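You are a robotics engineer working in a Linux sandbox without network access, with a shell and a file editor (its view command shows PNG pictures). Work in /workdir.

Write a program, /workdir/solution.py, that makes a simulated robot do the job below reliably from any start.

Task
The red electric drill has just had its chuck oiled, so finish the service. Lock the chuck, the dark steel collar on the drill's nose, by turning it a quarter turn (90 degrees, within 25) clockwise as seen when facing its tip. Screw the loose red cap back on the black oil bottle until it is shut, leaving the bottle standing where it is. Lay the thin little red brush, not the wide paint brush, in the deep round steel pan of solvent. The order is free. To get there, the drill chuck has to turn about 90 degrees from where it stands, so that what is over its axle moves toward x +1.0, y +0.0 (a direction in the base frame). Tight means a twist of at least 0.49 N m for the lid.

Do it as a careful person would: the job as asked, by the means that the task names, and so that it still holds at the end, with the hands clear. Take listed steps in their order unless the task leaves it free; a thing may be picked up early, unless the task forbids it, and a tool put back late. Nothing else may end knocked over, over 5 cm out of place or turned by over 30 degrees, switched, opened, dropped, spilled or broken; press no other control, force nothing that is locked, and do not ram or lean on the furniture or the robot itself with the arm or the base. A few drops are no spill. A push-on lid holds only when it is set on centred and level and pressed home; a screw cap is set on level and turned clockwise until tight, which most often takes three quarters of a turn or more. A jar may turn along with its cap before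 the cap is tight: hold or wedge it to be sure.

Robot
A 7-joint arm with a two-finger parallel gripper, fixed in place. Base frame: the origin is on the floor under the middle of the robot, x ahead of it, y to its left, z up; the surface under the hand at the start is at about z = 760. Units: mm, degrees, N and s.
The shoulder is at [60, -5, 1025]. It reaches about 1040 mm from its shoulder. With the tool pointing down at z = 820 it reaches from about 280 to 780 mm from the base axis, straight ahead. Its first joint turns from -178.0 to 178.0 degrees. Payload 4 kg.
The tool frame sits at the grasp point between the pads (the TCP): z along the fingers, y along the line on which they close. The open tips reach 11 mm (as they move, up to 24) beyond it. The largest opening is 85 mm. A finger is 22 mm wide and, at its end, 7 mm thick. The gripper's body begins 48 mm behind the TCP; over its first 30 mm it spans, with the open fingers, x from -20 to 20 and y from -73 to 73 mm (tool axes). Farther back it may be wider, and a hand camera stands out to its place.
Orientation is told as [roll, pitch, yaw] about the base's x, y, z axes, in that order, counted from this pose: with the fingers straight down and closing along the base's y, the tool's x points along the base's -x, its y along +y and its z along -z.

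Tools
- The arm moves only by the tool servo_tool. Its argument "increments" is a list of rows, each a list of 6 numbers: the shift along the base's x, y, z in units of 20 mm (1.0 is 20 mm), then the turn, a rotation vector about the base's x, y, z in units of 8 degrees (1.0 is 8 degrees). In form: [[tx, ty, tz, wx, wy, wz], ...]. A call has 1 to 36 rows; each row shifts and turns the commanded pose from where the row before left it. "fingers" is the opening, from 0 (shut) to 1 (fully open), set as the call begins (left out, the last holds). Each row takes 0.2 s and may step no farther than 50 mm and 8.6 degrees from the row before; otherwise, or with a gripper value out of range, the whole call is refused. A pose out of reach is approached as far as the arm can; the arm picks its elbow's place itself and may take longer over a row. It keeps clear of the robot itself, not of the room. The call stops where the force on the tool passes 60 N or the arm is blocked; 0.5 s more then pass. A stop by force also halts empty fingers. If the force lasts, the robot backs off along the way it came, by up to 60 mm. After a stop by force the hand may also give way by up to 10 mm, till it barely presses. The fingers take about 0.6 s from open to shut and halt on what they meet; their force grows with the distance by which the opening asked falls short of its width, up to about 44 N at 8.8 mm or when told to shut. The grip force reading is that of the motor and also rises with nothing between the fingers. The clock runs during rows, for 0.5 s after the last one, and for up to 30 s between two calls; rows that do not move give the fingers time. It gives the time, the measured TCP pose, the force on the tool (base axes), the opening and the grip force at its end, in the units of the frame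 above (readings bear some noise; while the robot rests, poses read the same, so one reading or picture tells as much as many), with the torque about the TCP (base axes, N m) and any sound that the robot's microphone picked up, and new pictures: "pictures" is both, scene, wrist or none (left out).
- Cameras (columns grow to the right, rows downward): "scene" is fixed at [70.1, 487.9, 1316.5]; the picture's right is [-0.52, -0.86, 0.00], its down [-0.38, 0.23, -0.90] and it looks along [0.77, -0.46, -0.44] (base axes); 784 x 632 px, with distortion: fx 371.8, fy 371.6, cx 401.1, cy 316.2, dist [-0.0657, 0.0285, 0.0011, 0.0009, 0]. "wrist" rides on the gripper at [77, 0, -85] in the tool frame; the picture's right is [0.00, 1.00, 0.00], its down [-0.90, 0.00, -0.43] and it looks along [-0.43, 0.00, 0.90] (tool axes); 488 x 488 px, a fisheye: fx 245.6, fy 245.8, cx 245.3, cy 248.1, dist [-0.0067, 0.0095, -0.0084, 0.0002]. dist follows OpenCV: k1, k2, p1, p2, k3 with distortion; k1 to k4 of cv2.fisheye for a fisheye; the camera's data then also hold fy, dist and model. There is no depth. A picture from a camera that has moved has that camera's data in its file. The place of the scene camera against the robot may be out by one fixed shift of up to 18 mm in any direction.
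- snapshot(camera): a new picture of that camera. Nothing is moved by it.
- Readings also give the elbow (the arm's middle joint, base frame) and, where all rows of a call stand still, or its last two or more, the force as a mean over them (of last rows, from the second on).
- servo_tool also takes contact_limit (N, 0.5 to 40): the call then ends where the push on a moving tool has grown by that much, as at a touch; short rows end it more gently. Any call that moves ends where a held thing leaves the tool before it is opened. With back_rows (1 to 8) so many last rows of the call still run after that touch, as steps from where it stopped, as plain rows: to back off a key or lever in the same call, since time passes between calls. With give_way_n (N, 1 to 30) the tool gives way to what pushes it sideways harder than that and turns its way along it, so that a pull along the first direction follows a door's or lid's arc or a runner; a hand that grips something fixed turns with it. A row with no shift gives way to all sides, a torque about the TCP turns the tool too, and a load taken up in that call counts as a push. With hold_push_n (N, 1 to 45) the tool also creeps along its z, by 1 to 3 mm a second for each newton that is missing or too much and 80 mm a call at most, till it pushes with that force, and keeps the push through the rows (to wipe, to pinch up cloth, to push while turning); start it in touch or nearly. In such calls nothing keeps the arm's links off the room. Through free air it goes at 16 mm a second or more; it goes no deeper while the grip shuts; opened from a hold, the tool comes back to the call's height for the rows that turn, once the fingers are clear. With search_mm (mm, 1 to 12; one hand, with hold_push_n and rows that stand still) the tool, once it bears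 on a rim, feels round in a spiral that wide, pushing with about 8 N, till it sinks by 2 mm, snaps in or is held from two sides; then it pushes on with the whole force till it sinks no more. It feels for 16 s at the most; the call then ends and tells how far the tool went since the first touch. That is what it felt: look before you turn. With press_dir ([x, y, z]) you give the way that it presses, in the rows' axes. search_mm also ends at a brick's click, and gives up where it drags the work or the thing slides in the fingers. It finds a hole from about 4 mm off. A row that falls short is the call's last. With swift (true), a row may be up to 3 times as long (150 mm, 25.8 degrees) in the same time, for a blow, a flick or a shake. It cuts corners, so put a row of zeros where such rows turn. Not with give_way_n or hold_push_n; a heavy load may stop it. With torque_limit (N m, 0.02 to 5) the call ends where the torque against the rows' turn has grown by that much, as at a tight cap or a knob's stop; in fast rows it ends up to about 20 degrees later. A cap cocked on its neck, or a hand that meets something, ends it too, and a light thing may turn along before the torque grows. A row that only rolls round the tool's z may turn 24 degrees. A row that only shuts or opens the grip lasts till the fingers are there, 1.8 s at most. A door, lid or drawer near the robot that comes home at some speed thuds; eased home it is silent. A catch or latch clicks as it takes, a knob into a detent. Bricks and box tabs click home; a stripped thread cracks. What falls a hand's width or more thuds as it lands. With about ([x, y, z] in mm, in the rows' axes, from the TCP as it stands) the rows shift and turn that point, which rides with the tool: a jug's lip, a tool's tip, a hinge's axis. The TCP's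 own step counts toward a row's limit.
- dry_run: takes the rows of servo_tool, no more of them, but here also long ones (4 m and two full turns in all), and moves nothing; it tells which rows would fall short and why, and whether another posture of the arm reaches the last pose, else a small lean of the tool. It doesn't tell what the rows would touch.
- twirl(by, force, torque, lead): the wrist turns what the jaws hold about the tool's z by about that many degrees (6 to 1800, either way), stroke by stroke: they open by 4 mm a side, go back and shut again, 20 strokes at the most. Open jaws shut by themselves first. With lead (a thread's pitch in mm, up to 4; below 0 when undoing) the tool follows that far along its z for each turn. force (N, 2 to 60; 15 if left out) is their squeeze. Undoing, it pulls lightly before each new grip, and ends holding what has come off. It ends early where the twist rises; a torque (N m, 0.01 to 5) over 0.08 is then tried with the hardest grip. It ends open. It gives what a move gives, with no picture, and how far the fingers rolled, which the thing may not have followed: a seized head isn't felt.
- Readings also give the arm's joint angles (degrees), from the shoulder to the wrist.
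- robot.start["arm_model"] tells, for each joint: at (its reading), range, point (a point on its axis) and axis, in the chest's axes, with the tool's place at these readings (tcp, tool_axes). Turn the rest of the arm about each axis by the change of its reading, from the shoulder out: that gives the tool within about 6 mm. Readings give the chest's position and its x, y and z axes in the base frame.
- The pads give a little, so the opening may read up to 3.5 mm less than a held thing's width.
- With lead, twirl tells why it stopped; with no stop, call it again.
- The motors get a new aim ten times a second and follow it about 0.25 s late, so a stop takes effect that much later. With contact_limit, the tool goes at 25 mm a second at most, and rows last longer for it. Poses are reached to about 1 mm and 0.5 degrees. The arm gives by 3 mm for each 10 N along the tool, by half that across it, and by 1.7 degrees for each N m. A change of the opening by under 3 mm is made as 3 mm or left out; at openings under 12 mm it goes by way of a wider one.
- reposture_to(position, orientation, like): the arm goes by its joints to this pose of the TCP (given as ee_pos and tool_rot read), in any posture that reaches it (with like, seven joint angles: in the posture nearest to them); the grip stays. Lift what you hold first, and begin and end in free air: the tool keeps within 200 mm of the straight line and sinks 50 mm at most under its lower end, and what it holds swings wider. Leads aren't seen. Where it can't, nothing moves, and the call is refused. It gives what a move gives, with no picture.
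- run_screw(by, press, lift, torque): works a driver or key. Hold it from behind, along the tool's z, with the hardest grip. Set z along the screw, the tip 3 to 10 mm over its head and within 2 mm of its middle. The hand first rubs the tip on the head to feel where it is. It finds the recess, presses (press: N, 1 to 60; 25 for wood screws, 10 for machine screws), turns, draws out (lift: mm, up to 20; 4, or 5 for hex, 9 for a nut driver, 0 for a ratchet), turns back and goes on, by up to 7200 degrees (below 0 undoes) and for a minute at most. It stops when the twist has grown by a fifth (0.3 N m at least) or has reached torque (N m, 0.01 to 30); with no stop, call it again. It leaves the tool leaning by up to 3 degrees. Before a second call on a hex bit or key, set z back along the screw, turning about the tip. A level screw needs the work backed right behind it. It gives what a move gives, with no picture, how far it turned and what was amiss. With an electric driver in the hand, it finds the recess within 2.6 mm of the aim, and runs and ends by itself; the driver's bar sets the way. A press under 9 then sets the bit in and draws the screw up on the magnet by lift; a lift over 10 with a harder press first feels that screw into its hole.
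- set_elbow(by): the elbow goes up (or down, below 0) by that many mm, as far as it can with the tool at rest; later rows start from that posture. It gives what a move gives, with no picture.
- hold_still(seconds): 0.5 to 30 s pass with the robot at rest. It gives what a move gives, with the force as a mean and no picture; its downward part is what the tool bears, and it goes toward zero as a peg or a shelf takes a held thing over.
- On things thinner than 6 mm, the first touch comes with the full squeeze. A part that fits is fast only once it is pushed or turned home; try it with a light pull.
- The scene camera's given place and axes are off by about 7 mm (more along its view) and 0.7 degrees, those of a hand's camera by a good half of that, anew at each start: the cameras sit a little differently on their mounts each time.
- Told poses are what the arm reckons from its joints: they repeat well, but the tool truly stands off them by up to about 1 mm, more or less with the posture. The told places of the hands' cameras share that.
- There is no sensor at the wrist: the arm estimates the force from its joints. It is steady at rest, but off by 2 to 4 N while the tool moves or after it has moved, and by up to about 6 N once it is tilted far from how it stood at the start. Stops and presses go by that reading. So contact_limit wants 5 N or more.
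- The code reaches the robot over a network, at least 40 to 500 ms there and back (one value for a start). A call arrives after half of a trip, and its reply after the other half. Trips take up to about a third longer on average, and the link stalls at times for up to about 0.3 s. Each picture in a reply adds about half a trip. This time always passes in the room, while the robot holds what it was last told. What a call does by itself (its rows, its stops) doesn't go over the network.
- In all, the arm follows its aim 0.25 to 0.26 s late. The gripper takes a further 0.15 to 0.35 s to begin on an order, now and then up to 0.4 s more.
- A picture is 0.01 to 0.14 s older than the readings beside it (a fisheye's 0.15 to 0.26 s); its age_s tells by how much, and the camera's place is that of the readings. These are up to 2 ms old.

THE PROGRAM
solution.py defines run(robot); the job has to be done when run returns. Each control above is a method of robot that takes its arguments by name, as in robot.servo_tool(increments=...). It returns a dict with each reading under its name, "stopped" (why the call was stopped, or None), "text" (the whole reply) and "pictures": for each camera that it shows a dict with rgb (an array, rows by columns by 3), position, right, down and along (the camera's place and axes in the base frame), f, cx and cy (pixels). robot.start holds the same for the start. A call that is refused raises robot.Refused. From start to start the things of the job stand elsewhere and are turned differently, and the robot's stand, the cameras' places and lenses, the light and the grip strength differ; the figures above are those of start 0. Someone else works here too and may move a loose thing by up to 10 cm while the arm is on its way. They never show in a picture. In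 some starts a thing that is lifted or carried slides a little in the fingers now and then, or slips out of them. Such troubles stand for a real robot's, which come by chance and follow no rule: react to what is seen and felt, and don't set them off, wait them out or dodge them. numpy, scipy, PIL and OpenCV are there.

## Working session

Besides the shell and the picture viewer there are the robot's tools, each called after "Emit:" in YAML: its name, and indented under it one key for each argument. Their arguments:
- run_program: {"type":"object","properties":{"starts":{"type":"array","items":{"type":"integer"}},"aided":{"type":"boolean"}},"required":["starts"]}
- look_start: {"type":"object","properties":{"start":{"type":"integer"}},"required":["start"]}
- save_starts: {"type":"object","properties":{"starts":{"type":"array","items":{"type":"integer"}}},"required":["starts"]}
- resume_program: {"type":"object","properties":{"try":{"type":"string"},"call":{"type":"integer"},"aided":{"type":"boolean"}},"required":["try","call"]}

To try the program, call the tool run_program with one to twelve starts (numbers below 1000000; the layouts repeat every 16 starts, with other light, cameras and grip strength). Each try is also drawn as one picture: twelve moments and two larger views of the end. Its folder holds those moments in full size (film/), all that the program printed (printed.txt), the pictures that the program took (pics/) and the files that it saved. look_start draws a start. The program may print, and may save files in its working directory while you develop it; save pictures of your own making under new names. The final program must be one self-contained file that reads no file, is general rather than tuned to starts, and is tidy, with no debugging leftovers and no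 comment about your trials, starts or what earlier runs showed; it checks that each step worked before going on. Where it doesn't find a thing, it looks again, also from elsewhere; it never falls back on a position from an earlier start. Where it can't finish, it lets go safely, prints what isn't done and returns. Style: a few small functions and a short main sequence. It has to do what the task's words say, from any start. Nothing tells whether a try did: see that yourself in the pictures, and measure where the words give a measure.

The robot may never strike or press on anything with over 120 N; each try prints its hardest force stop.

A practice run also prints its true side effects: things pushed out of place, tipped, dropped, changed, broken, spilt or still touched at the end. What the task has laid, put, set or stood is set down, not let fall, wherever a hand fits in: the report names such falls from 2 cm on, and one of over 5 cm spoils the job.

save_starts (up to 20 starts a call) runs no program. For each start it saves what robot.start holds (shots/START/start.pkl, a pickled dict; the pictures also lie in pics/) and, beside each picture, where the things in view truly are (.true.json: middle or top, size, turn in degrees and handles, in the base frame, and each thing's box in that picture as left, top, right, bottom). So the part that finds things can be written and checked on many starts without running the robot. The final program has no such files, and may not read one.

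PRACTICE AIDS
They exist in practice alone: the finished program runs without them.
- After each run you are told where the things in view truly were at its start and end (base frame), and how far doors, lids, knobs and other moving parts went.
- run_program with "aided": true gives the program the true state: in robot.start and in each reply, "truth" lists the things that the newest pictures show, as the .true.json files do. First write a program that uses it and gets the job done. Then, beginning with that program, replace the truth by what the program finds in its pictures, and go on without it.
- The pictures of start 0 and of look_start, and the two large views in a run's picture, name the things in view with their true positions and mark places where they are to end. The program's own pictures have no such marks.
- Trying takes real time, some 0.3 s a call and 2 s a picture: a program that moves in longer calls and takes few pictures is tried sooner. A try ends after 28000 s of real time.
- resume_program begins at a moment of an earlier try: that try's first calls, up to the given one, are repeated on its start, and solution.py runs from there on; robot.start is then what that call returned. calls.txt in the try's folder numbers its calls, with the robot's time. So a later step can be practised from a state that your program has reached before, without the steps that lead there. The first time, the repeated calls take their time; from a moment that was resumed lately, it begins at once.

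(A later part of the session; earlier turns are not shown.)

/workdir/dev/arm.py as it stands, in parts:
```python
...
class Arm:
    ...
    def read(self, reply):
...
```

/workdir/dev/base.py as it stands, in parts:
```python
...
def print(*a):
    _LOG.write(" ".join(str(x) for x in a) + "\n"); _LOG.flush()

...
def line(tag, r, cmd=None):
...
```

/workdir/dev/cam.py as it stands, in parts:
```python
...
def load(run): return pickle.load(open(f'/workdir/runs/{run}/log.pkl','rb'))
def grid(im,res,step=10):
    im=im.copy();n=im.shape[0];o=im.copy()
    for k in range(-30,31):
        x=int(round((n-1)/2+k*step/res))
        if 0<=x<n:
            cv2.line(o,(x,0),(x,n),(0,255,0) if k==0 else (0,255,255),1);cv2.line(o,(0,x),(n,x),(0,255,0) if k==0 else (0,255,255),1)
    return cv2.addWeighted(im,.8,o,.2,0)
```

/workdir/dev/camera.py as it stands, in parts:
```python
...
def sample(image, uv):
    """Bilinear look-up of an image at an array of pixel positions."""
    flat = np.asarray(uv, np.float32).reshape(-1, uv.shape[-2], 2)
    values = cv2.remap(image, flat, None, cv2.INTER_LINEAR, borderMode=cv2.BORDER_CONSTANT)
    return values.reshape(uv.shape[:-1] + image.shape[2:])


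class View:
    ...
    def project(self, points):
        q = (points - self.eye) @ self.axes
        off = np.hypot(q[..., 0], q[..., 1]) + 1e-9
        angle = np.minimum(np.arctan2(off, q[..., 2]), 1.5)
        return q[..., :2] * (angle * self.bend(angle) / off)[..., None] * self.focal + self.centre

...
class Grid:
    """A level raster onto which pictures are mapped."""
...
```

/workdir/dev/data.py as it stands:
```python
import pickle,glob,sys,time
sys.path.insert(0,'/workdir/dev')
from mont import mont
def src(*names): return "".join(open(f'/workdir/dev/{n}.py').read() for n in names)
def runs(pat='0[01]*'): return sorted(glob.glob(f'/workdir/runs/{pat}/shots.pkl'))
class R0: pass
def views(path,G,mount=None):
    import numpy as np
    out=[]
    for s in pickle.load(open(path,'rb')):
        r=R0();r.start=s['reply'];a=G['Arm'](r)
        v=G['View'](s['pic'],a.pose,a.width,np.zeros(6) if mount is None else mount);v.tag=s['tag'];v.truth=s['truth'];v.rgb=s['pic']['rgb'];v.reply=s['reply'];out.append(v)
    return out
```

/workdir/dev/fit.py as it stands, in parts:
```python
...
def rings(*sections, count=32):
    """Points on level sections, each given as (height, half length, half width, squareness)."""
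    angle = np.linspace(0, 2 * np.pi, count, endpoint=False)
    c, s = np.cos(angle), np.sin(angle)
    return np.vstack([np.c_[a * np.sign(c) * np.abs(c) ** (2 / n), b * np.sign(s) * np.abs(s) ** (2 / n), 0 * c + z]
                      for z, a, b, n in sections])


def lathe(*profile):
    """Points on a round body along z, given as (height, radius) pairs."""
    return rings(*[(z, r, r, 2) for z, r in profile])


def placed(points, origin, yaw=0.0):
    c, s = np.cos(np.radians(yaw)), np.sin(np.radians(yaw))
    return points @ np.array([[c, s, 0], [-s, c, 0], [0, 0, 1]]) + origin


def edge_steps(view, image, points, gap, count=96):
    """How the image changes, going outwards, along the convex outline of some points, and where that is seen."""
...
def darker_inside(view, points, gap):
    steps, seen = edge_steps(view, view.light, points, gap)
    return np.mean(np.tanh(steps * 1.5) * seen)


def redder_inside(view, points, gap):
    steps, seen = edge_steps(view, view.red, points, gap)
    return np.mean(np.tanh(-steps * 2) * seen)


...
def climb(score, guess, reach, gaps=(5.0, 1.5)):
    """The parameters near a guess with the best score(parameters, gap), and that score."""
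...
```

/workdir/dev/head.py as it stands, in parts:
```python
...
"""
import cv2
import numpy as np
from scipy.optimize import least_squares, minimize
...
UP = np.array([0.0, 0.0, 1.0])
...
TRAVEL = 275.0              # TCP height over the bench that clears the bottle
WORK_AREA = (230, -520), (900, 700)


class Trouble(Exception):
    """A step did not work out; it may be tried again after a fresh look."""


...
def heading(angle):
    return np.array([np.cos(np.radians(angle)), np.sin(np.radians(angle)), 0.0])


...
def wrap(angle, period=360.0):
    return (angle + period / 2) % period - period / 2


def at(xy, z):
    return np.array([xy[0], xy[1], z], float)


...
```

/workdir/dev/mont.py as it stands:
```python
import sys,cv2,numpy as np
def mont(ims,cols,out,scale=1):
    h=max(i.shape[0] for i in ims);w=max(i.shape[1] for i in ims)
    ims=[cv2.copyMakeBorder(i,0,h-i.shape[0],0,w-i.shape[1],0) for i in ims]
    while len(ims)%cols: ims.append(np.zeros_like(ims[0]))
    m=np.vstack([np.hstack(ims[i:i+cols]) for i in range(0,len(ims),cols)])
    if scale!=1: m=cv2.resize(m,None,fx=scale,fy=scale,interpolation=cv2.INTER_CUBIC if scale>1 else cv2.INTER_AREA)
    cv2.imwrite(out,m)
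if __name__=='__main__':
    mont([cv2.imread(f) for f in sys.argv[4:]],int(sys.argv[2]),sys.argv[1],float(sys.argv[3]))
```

View /tmp/all.png

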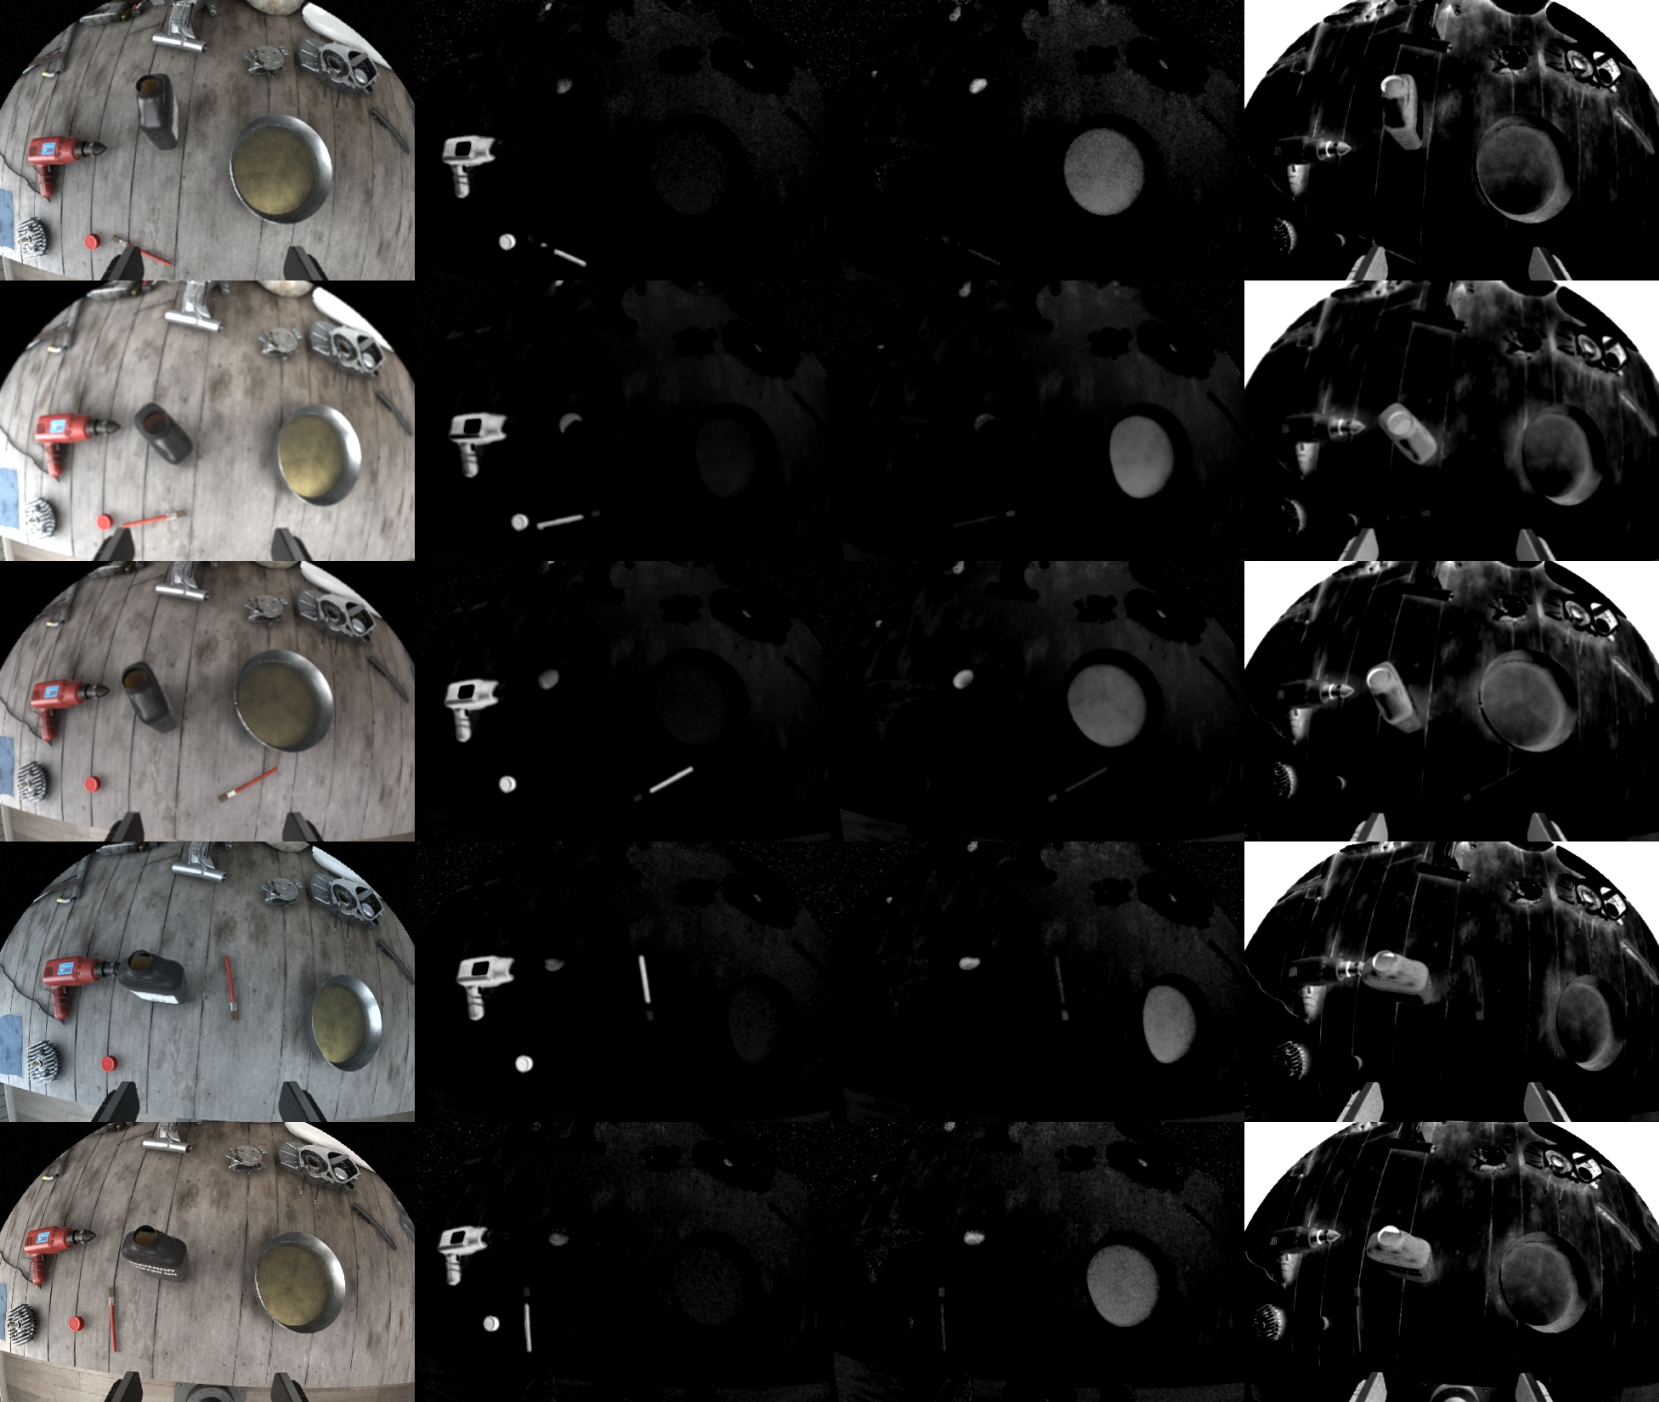

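```bash
cd /workdir && cat > dev/find.py <<'E'
# ---------------------------------------------------------------- finding things

def strip(x0, x1, y0, y1):
    return lambda x, y: (x0 <= x) & (x <= x1) & (y0 <= abs(y)) & (abs(y) <= y1)


def band(r0, r1):
    return lambda x, y: (r0 <= np.hypot(x, y)) & (np.hypot(x, y) <= r1)


def lying(points, height):
    """A round body laid on its side, with its axis along x."""
    return points[:, ::-1] + UP * height


Kind = namedtuple("Kind", "name pattern yaws outlines least")

CAP_SHAPE = lathe((0, CAP_RADIUS), (CAP_HEIGHT, CAP_RADIUS))
CAP = Kind("cap", [("red", 11, band(0, 16), 1), ("red", 11, band(32, 44), -3)], [0],
           [(redder_inside, CAP_SHAPE)], 0.2)
BRUSH = Kind("brush", [("red", 5, strip(-81, 39, 0, 4), 1), ("red", 5, strip(-81, 39, 13, 22), -3),
                       ("yellow", 5, strip(60, 80, 0, 6), 0.3)], range(0, 360, 6),
             [(redder_inside, lying(lathe((-81, 5), (39, 5)), 5))], 0.2)
PAN = Kind("pan", [("yellow", 30, band(0, 85), 1), ("yellow", 30, band(115, 140), -1)], [0],
           [(any_edge, lathe((PAN_HEIGHT, PAN_RADIUS)))], 0.2)
BOTTLE = Kind("bottle", [("dark", z, strip(-50, 50, 0, 22), 0.25) for z in (15, 80, 145)]
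              + [("dark", 205, band(0, 16), 0.25), ("dark", 145, band(85, 115), -0.5), ("yellow", 80, band(0, 30), -1)],
              range(0, 180, 15),
              [(darker_inside, rings((0, 58, 27, 4.5), (152, 58, 27, 4.5), (211, 16.6, 16.6, 2)))], 0.2)
CHUCK = Kind("chuck", [("red", 33, strip(50, 190, 0, 25), 1), ("red", 33, strip(-40, 34, 0, 60), -1),
                       ("red", 33, strip(45, 110, 50, 70), -1), ("dark", 33, strip(-25, 38, 0, 13), 1)],
             range(0, 360, 8),
             [(darker_inside, lying(lathe((-37, 3), (-17, 15.6), (-10, 18.6), (22, 21), (42, 21)), CHUCK_HEIGHT)),
              (redder_inside, lying(lathe((45, 27), (90, 34), (130, 34)), CHUCK_HEIGHT))], 0.2)


def colour_map(views, grid, colour):
    """How much of a colour the views agree to see in each cell of a grid."""
    total, weight = 0.0, 0.3
    for view in views:
        image = {"red": (view.red - 0.12) / 0.25, "yellow": (view.yellow - 0.04) / 0.15,
                 "dark": (-view.light - 0.3) / 0.5}[colour]
        uv = view.project(grid.points)
        steep = (view.eye[2] - grid.z) / np.linalg.norm(grid.points - view.eye, axis=2) > 0.3
        seen = sample(view.free, uv) * steep
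        total, weight = total + sample(np.clip(image, 0, 1), uv) * seen, weight + seen
    return (total / weight).astype(np.float32)


def search(kind, views, floor, area, cell=3.0, span=64):
    """The place and yaw in an area at which a thing's colour pattern matches best."""
    low, high = np.array(area[0]) - cell * span, np.array(area[1]) + cell * span
    maps = {(colour, z): colour_map(views, Grid(low, high, cell, floor + z), colour)
            for colour, z, _, _ in kind.pattern}
    x, y = np.meshgrid(*[np.arange(-span, span + 1) * cell] * 2)
    best = []
    for yaw in kind.yaws:
        c, s, _ = heading(yaw)
        match = 0.0
        for colour, z, region, weight in kind.pattern:
            mask = region(c * x + s * y, c * y - s * x).astype(np.float32)
            match = match + weight * cv2.matchTemplate(maps[colour, z], mask, cv2.TM_CCORR) / mask.sum()
        _, peak, _, cells = cv2.minMaxLoc(match)
        best.append((peak, *(np.array(area[0]) + np.array(cells) * cell), yaw))
    return max(best)


def outline_score(kind, views, origin, yaw, gap):
    return np.mean([edge(view, placed(points, origin, yaw), gap) for view in views for edge, points in kind.outlines])


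def locate(kind, views, floor, area):
    match, *guess = search(kind, views, floor, area)
    (x, y, yaw), score = climb(lambda q, gap: outline_score(kind, views, at(q, floor), q[2], gap), guess, [5, 5, 5])
    return match, guess, np.array([x, y, floor]), yaw, score


E
python3 - <<'E'
import re
s=open('/workdir/dev/head.py').read()
s=s.replace('import cv2\n','from collections import namedtuple\n\nimport cv2\n')
s=s.replace('WORK_AREA = (230, -520), (900, 700)\n','''WORK_AREA = (230, -520), (900, 700)

CAP_RADIUS, CAP_HEIGHT = 19.75, 22.0
PAN_RADIUS, PAN_HEIGHT = 118.0, 76.0
CHUCK_HEIGHT = 33.0
''')
open('/workdir/dev/head.py','w').write(s)
E
cat > /tmp/v.py <<'E'
import sys; sys.path.insert(0,'/workdir/dev')
from data import *
exec(src('head','arm','camera','fit','find'))
cal=pickle.load(open('/workdir/dev/cal.pkl','rb'))
N={"drill chuck":CHUCK,"motor oil bottle":BOTTLE,"small grease brush":BRUSH,"parts wash pan":PAN,"lid":CAP}
R={n:[] for n in N}
for p in runs():
    V=views(p,globals(),cal[p][0]);T=V[-1].truth
    for n,k in N.items():
        t=time.time()
        m,g,q,yaw,sc=locate(k,V[:6],cal[p][1],WORK_AREA)
        c=np.array(T[n]['centre'][:2]);ty=T[n].get('yaw',90);per=180 if k is BOTTLE else 360
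        R[n].append("%-12s m %.2f g %5.0f %5.0f %4.0f | %5.1f %5.1f %5.1f sc %.2f  %.1fs"%(p.split('/')[-2],m,*(g[:2]-c),wrap(g[2]-ty,per),*(q[:2]-c),wrap(yaw-ty,per),sc,time.time()-t))
for n in N: print(n);print("\n".join(R[n]))
E
python3 /tmp/v.py
```

```text
drill chuck
009_start7   m 1.22 g    17    11   14 |  20.9  -0.7  18.3 sc 0.11  1.0s
010_start0   m 1.31 g    18     8   14 |   7.8 -13.9   6.7 sc 0.17  1.0s
010_start1   m 1.30 g    15    11   14 |   0.8   3.1  -0.1 sc 0.17  1.0s
010_start10  m 1.27 g    17    13   14 |   5.3 -13.6   4.0 sc 0.16  1.0s
010_start11  m 1.28 g    14     8   14 |  24.0   5.1  22.2 sc 0.10  1.8s
010_start12  m 1.09 g    41   -27   22 |  46.1 -15.0  25.7 sc 0.07  1.0s
010_start13  m 1.28 g    15     8   14 |  31.6   7.2  25.6 sc 0.10  1.0s
010_start14  m 1.21 g    15    10   14 |  28.2   5.3  21.9 sc 0.10  0.9s
010_start15  m 1.34 g    13     8   14 |  -1.5   2.4  -1.1 sc 0.16  1.1s
010_start3   m 1.25 g    15    13   14 |   2.6  18.3  18.4 sc 0.13  1.2s
010_start5   m 1.18 g    17    17   14 |  21.3   4.7  18.4 sc 0.08  1.4s
010_start6   m 1.32 g    15     4   14 |  28.4   5.3  23.1 sc 0.11  1.0s
010_start9   m 1.24 g    13     6   14 |   0.6   2.1   1.4 sc 0.19  1.0s
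motor oil bottle
009_start7   m 0.61 g     1    -5    9 |   0.6  -0.8  -0.1 sc 0.35  1.0s
010_start0   m 0.68 g     3    -6   -1 |   1.8   0.7  -0.4 sc 0.38  0.9s
010_start1   m 0.67 g     2    -3   12 |  -0.0   1.1  -1.8 sc 0.39  1.0s
010_start10  m 0.66 g     4    -4   -2 |   0.5   0.9  -0.4 sc 0.39  0.8s
010_start11  m 0.63 g     6    -3   12 |  -0.7   0.1   0.1 sc 0.37  1.1s
010_start12  m 0.58 g     4     8   75 |   0.6  -0.6  73.5 sc 0.12  1.0s
010_start13  m 0.68 g     0   -10    0 |  -0.3  -0.5   0.4 sc 0.40  0.8s
010_start14  m 0.66 g     1   -11   -7 |   0.1   0.3  -2.5 sc 0.25  0.9s
010_start15  m 0.60 g     3     0   11 |  -2.5  -2.8   9.5 sc 0.24  0.9s
010_start3   m 0.64 g     3    -6  -10 |  -2.5   1.2   1.7 sc 0.30  0.8s
010_start5   m 0.64 g     2    -4   10 |   1.0   1.4  -2.8 sc 0.31  1.3s
010_start6   m 0.67 g    10    -8  -19 |   0.1  -0.4  -0.2 sc 0.50  0.8s
010_start9   m 0.64 g     4    -7   -6 |  -0.2   0.8  -0.0 sc 0.47  0.8s
small grease brush
009_start7   m 0.90 g     0     0    0 |  -0.6  -0.7  -0.4 sc 0.33  0.8s
010_start0   m 0.92 g     3    -1   -1 |   0.6   0.2   0.1 sc 0.42  0.8s
010_start1   m 0.81 g    -2     2   -2 |   0.5   2.1  -0.4 sc 0.34  0.8s
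010_start10  m 0.86 g     0     4    1 |   0.0   1.5   0.4 sc 0.30  0.8s
010_start11  m 0.86 g    -1    -1   -2 |  -0.1   0.5  -0.3 sc 0.43  0.8s
010_start12  m 0.81 g     5   -40  178 |   5.3 -40.4 179.8 sc 0.31  1.0s
010_start13  m 0.86 g     2    -2   -2 |   0.5  -1.8   0.5 sc 0.42  0.8s
010_start14  m 0.88 g     0     2    1 |  -1.2   1.2  -0.2 sc 0.29  0.8s
010_start15  m 0.85 g    -1     3    3 |  -0.9   1.7   0.5 sc 0.42  0.8s
010_start3   m 0.91 g     0     1    0 |  -0.9   0.9   0.1 sc 0.43  0.8s
010_start5   m 0.82 g    -1     1    1 |  -0.8   1.8   0.6 sc 0.21  0.8s
010_start6   m 0.91 g     1    -1    1 |  -0.8  -0.3   0.1 sc 0.28  0.7s
010_start9   m 0.88 g    -1    -1   -2 |   0.1   1.5   0.1 sc 0.46  0.8s
parts wash pan
009_start7   m 0.69 g   -11     5   38 |   0.6  -2.0  46.9 sc 0.49  0.4s
010_start0   m 0.67 g    -6     0   24 |   1.1  -2.0  21.3 sc 0.40  0.3s
010_start1   m 0.67 g    -9     3   27 |   1.5  -0.1  30.8 sc 0.37  0.3s
010_start10  m 0.70 g    -9     3   33 |   2.7  -1.1  25.1 sc 0.33  0.4s
010_start11  m 0.53 g    -1     2   -2 |   0.6  -0.8   5.1 sc 0.52  0.3s
010_start12  m 0.72 g    -5     0  113 |   2.0  -0.8 117.9 sc 0.45  0.4s
010_start13  m 0.59 g    -5     0 -100 |   0.1  -1.5 -100.5 sc 0.49  0.3s
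010_start14  m 0.60 g    -3     1  159 |   1.0  -0.1 166.5 sc 0.47  0.4s
010_start15  m 0.53 g    -3     5  170 |  -0.2   0.9 -178.7 sc 0.44  0.4s
010_start3   m 0.75 g     0     1 -174 |   0.0   0.5 -171.9 sc 0.30  0.3s
010_start5   m 0.73 g    -8     1   75 |   2.1  -0.8  67.1 sc 0.47  0.4s
010_start6   m 0.51 g     2    -3  179 |   0.9  -0.7 -174.7 sc 0.53  0.3s
010_start9   m 0.65 g    -9     5  148 |   0.8   0.2 145.3 sc 0.44  0.3s
lid
009_start7   m 0.91 g     1     0   90 |   0.5  -1.0  94.6 sc 0.30  0.3s
010_start0   m 0.94 g     2    -3   90 |   1.3   0.5  88.3 sc 0.42  0.3s
010_start1   m 0.94 g    -1     0   90 |  -0.1   1.9  88.6 sc 0.40  0.3s
010_start10  m 0.90 g     1     2   90 |   0.2   1.6  91.0 sc 0.24  0.4s
010_start11  m 0.90 g     1    -3   90 |  -0.9   0.0  91.0 sc 0.30  0.3s
010_start12  m 0.83 g     1    -2   90 |  -1.1   1.7  95.4 sc 0.23  0.3s
010_start13  m 0.94 g    -1     0   90 |   0.2  -1.1  92.6 sc 0.44  0.3s
010_start14  m 0.94 g     2     2   90 |  -0.4   1.0  94.6 sc 0.41  0.3s
010_start15  m 0.90 g    -3    -3   90 |  -1.1   1.7  92.1 sc 0.44  0.3s
010_start3   m 0.94 g    -1     2   90 |  -1.0   0.7  89.8 sc 0.44  0.3s
010_start5   m 0.89 g     1     0   90 |  -0.1   1.8  94.8 sc 0.27  0.3s
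010_start6   m 0.94 g     2    -1   90 |   0.5  -0.0  91.3 sc 0.45  0.3s
010_start9   m 0.90 g     0    -2   90 |   0.7   0.9  90.5 sc 0.43  0.3s
```

```bash
cd /workdir && cat > /tmp/v.py <<'E'
import sys; sys.path.insert(0,'/workdir/dev')
from data import *
exec(src('head','arm','camera','fit','find'))
cal=pickle.load(open('/workdir/dev/cal.pkl','rb'))
ims=[]
for p in [runs()[i] for i in (2,5,12)]:
    V=views(p,globals(),cal[p][0]);T=V[-1].truth
    c=np.array(T['drill chuck']['centre'])
    g=Grid(c[:2]-[170,60],c[:2]+[70,240],0.6,793)
    r=colour_map(V[:6],g,'red');d=colour_map(V[:6],g,'dark')
    a=np.dstack([d,d*0,r]);a=(a*255).astype(np.uint8)
    b=g.map(V[-1],V[-1].rgb)[...,::-1].copy()
    b2=g.map(V[-2],V[-2].rgb)[...,::-1].copy()
    for im in (a,b,b2):
        for k in range(-160,70,20): cv2.line(im,(int((k+170)/0.6),0),(int((k+170)/0.6),499),(0,200,0) if k==0 else (90,90,90),1)
        for k in range(-60,240,20): cv2.line(im,(0,int((k+60)/0.6)),(499,int((k+60)/0.6)),(0,200,0) if k%100==0 else (90,90,90),1)
    ims+=[a,b]
mont(ims,4,'/tmp/all.png',1)
E
python3 /tmp/v.py
```

```text
(no output)
```

View /tmp/all.png

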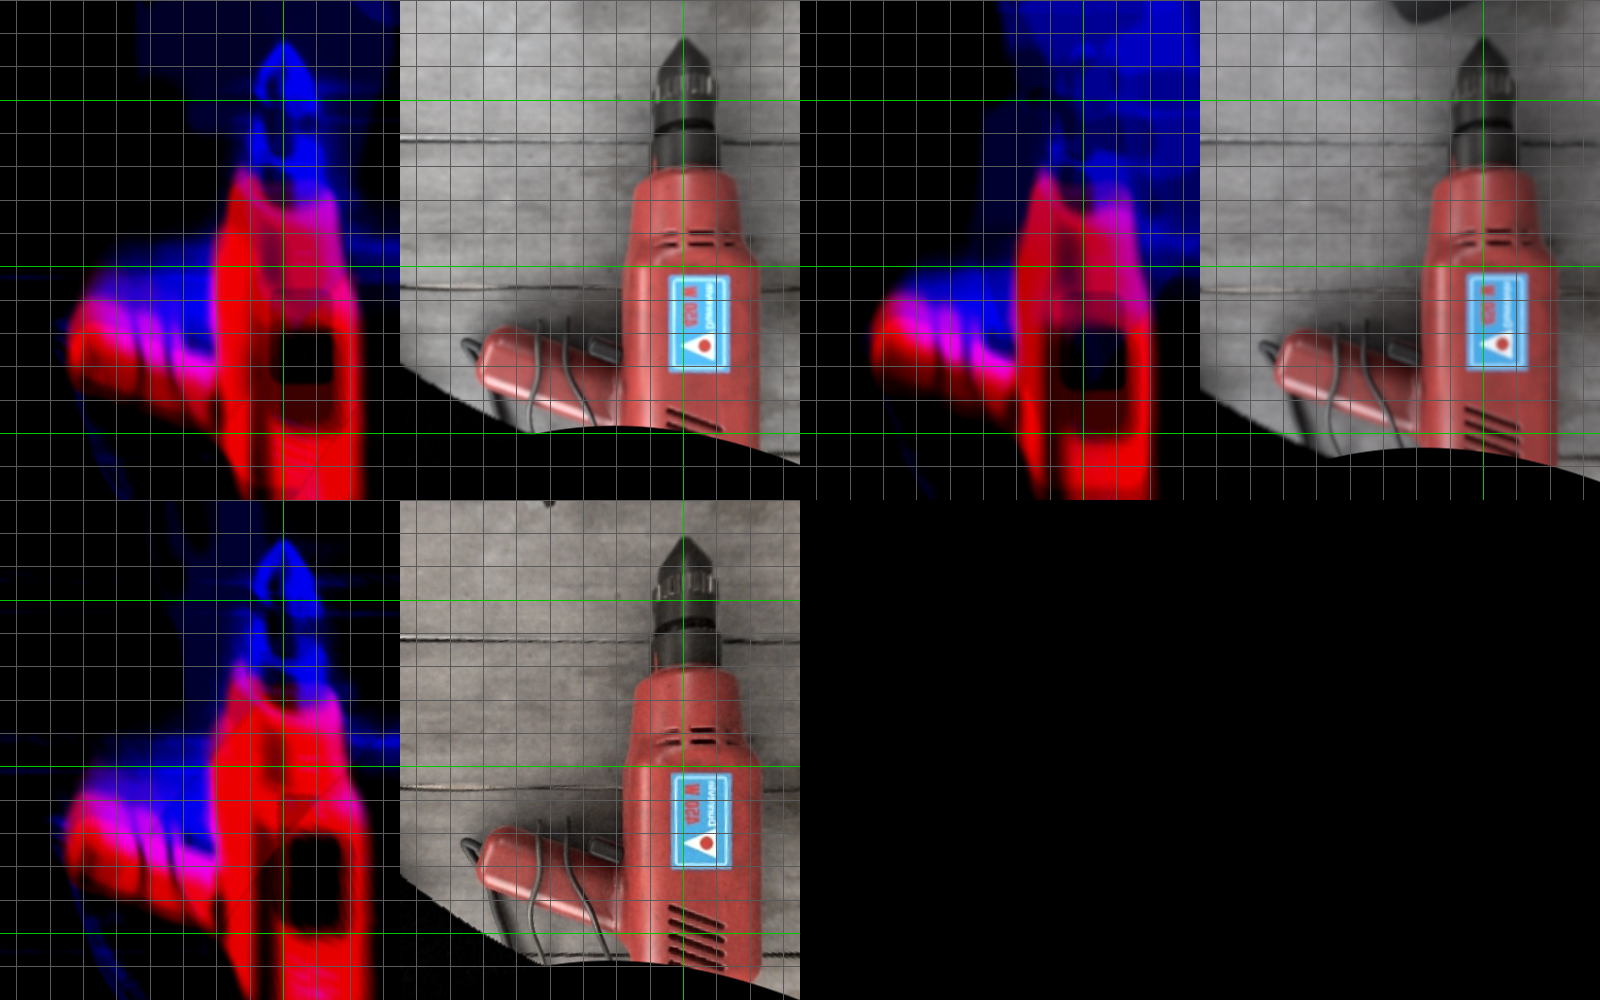

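```bash
cd /workdir && cat > /tmp/v.py <<'E'
import sys; sys.path.insert(0,'/workdir/dev')
from data import *
exec(src('head','arm','camera','fit','find'))
cal=pickle.load(open('/workdir/dev/cal.pkl','rb'))
D=[(views(p,globals(),cal[p][0]),cal[p][1]) for p in runs()]
def body(q): return lying(rings((q[0],q[1],q[2],2),(q[3],q[4],q[5],2.5),(q[6],q[7],q[8],3),(q[9],q[7],q[8],3)),33)
def sc(q,gap):
    return np.mean([redder_inside(v,placed(body(q),at(V[-1].truth['drill chuck']['centre'],b),90),gap) for V,b in D[::2] for v in V[:4]+V[-6:]])
q0=[42,26,26,90,30,34,103,33,40,200]
print(sc(q0,1.5)); q,s=climb(sc,q0,[3]*10,gaps=(3,1.5)); print(q.round(1),s)
def nose(q): return lying(lathe((q[0],q[1]),(q[2],q[3]),(q[4],q[5]),(q[6],q[7])),33)
def sc(q,gap):
    return np.mean([darker_inside(v,placed(nose(q),at(V[-1].truth['drill chuck']['centre'],b),90),gap) for V,b in D[::2] for v in V[-2:]])
q0=[-37,3,-17,15.6,-10,18.6,40,21]
print(sc(q0,1.5)); q,s=climb(sc,q0,[2]*8,gaps=(3,1.5)); print(q.round(1),s)
# pan liquid height
def sc(q,gap):
    return np.mean([np.mean(np.tanh(-3*edge_steps(v,v.yellow,placed(lathe((q[0],q[1])),at(V[-1].truth['parts wash pan']['centre'],b)),gap)[0])) for V,b in D[::2] for v in (V[0],V[3],V[4],V[5],V[7])])
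print(climb(sc,[20,92],[5,5]))
E
time python3 /tmp/v.py
```

```text
0.18699501
[ 48.4  24.4  27.4  79.5  25.   29.9 109.5  38.4  37.2 204.2] 0.24325864017009735
0.33660835
[-33.9   4.3 -20.3  13.3  -3.6  14.9  37.5  20.4] 0.4176688492298126
(array([ 31.09772411, 105.18206125]), np.float64(0.1845870465040207))
real	0m20.297s
user	0m17.306s
sys	0m3.160s
```

```bash
cd /workdir && python3 - <<'E'
s=open('/workdir/dev/find.py').read()
a=s.index('CHUCK = Kind');b=s.index('def colour_map')
s=s[:a]+'''CHUCK = Kind("chuck", [("red", 33, strip(50, 210, 0, 38), 1), ("red", 33, strip(-40, 34, 0, 60), -1),
                       ("red", 33, strip(40, 240, 50, 70), -1), ("dark", 33, strip(-25, 38, 0, 13), 0.5)],
             range(0, 360, 8),
             [(darker_inside, lying(lathe((-36, 3), (-17, 15.6), (-10, 18), (12, 17)), CHUCK_HEIGHT)),
              (redder_inside, lying(lathe((47, 27), (80, 30), (108, 38), (204, 38)), CHUCK_HEIGHT))], 0.2)


'''+s[b:]
s=s.replace('("yellow", 30, band(0, 85), 1), ("yellow", 30, band(115, 140), -1)','("yellow", 31, band(0, 100), 1), ("yellow", 31, band(110, 135), -1)')
open('/workdir/dev/find.py','w').write(s)
E
cat > /tmp/v.py <<'E'
import sys; sys.path.insert(0,'/workdir/dev')
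from data import *
exec(src('head','arm','camera','fit','find'))
cal=pickle.load(open('/workdir/dev/cal.pkl','rb'))
n="drill chuck";k=CHUCK
for p in runs():
    V=views(p,globals(),cal[p][0]);T=V[-1].truth;out=p.split('/')[-2].ljust(12)
    for W in (V[:6],V[-2:-1],V[-1:]):
        m,g,q,yaw,sc=locate(k,W,cal[p][1],WORK_AREA)
        c=np.array(T[n]['centre'][:2]);ty=T[n].get('yaw',90);per=180 if k is BOTTLE else 360
        out+="|| m %.2f g %3.0f %3.0f %3.0f | %4.1f %4.1f %4.1f sc %.2f"%(m,*(g[:2]-c),wrap(g[2]-ty,per),*(q[:2]-c),wrap(yaw-ty,per),sc)
    print(out)
E
python3 /tmp/v.py
```

```text
009_start7  || m 0.80 g  14  11   6 |  4.1 15.6  0.9 sc 0.18|| m 0.68 g   5  -4  -2 |  1.0 -1.0 -1.8 sc 0.33|| m 0.71 g   5  -1  -2 |  0.6 -0.2 -0.3 sc 0.34
010_start0  || m 0.81 g  15  11   6 |  4.5 18.3  0.2 sc 0.16|| m 0.70 g   6  -4  -2 |  2.3 -0.9 -2.0 sc 0.31|| m 0.73 g   3  -1  -2 |  1.8 -0.3 -0.1 sc 0.31
010_start1  || m 0.80 g  15  14   6 |  2.4 19.8 -0.1 sc 0.14|| m 0.71 g   3  -7  -2 |  0.6  0.9 -1.7 sc 0.31|| m 0.72 g   3  -1  -2 | -0.1  0.7 -0.1 sc 0.31
010_start10 || m 0.81 g  14  13   6 |  2.3 18.2  0.5 sc 0.18|| m 0.68 g   5  -8  -2 |  2.0 -0.1 -1.7 sc 0.29|| m 0.71 g  14   4   6 | 20.8 -3.3  5.9 sc 0.09
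010_start11 || m 0.81 g  11  11   6 |  1.7 17.3  0.9 sc 0.16|| m 0.68 g   5  -1  -2 | -0.0  0.4 -1.7 sc 0.30|| m 0.72 g  14   2   6 | 20.6 -2.7  7.4 sc 0.09
010_start12 || m 0.68 g  41 -54  14 | 45.1 -92.9 13.1 sc 0.11|| m 0.71 g   2  -6  -2 | -1.1  1.2 -1.5 sc 0.30|| m 0.73 g  14   3   6 | 18.8 -2.4  5.8 sc 0.09
010_start13 || m 0.79 g  12  11   6 |  1.7 15.8 -0.1 sc 0.15|| m 0.72 g   3  -7  -2 |  0.5 -1.0 -1.7 sc 0.30|| m 0.74 g   3  -1  -2 |  0.5 -0.3 -0.3 sc 0.30
010_start14 || m 0.74 g  15  13   6 | 18.5 43.6  6.2 sc 0.11|| m 0.78 g   3  -5  -2 |  0.8  0.5 -1.8 sc 0.34|| m 0.78 g   3   1  -2 |  0.6  0.5 -0.0 sc 0.34
010_start15 || m 0.79 g  10   8   6 |  2.4 20.0  0.2 sc 0.12|| m 0.71 g   1  -7  -2 | -1.1  0.6 -1.8 sc 0.31|| m 0.74 g   1  -1  -2 | -1.0  1.7 -0.2 sc 0.31
010_start3  || m 0.80 g  12  13   6 | -0.3 16.2 -0.6 sc 0.20|| m 0.76 g   3  -5  -2 | -0.7 -0.2 -1.8 sc 0.36|| m 0.76 g   0  -2  -2 | -0.7 -0.4 -0.2 sc 0.37
010_start5  || m 0.73 g  14  17   6 |  2.7 20.5  0.5 sc 0.15|| m 0.68 g   5  -4  -2 |  0.9  0.5 -1.9 sc 0.28|| m 0.72 g  14   2   6 | 20.9 -2.0  6.1 sc 0.10
010_start6  || m 0.87 g  12   7   6 |  1.6 17.2 -0.8 sc 0.19|| m 0.72 g   6  -5  -2 |  2.2 -1.6 -2.0 sc 0.33|| m 0.73 g   3  -2  -2 |  1.5 -1.8 -1.2 sc 0.34
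010_start9  || m 0.74 g  13   9   6 |  4.1 19.8 -0.1 sc 0.13|| m 0.73 g   4  -6  -2 |  0.2  0.5 -1.8 sc 0.34|| m 0.74 g   1   0  -2 |  0.2  0.4 -0.3 sc 0.37
```

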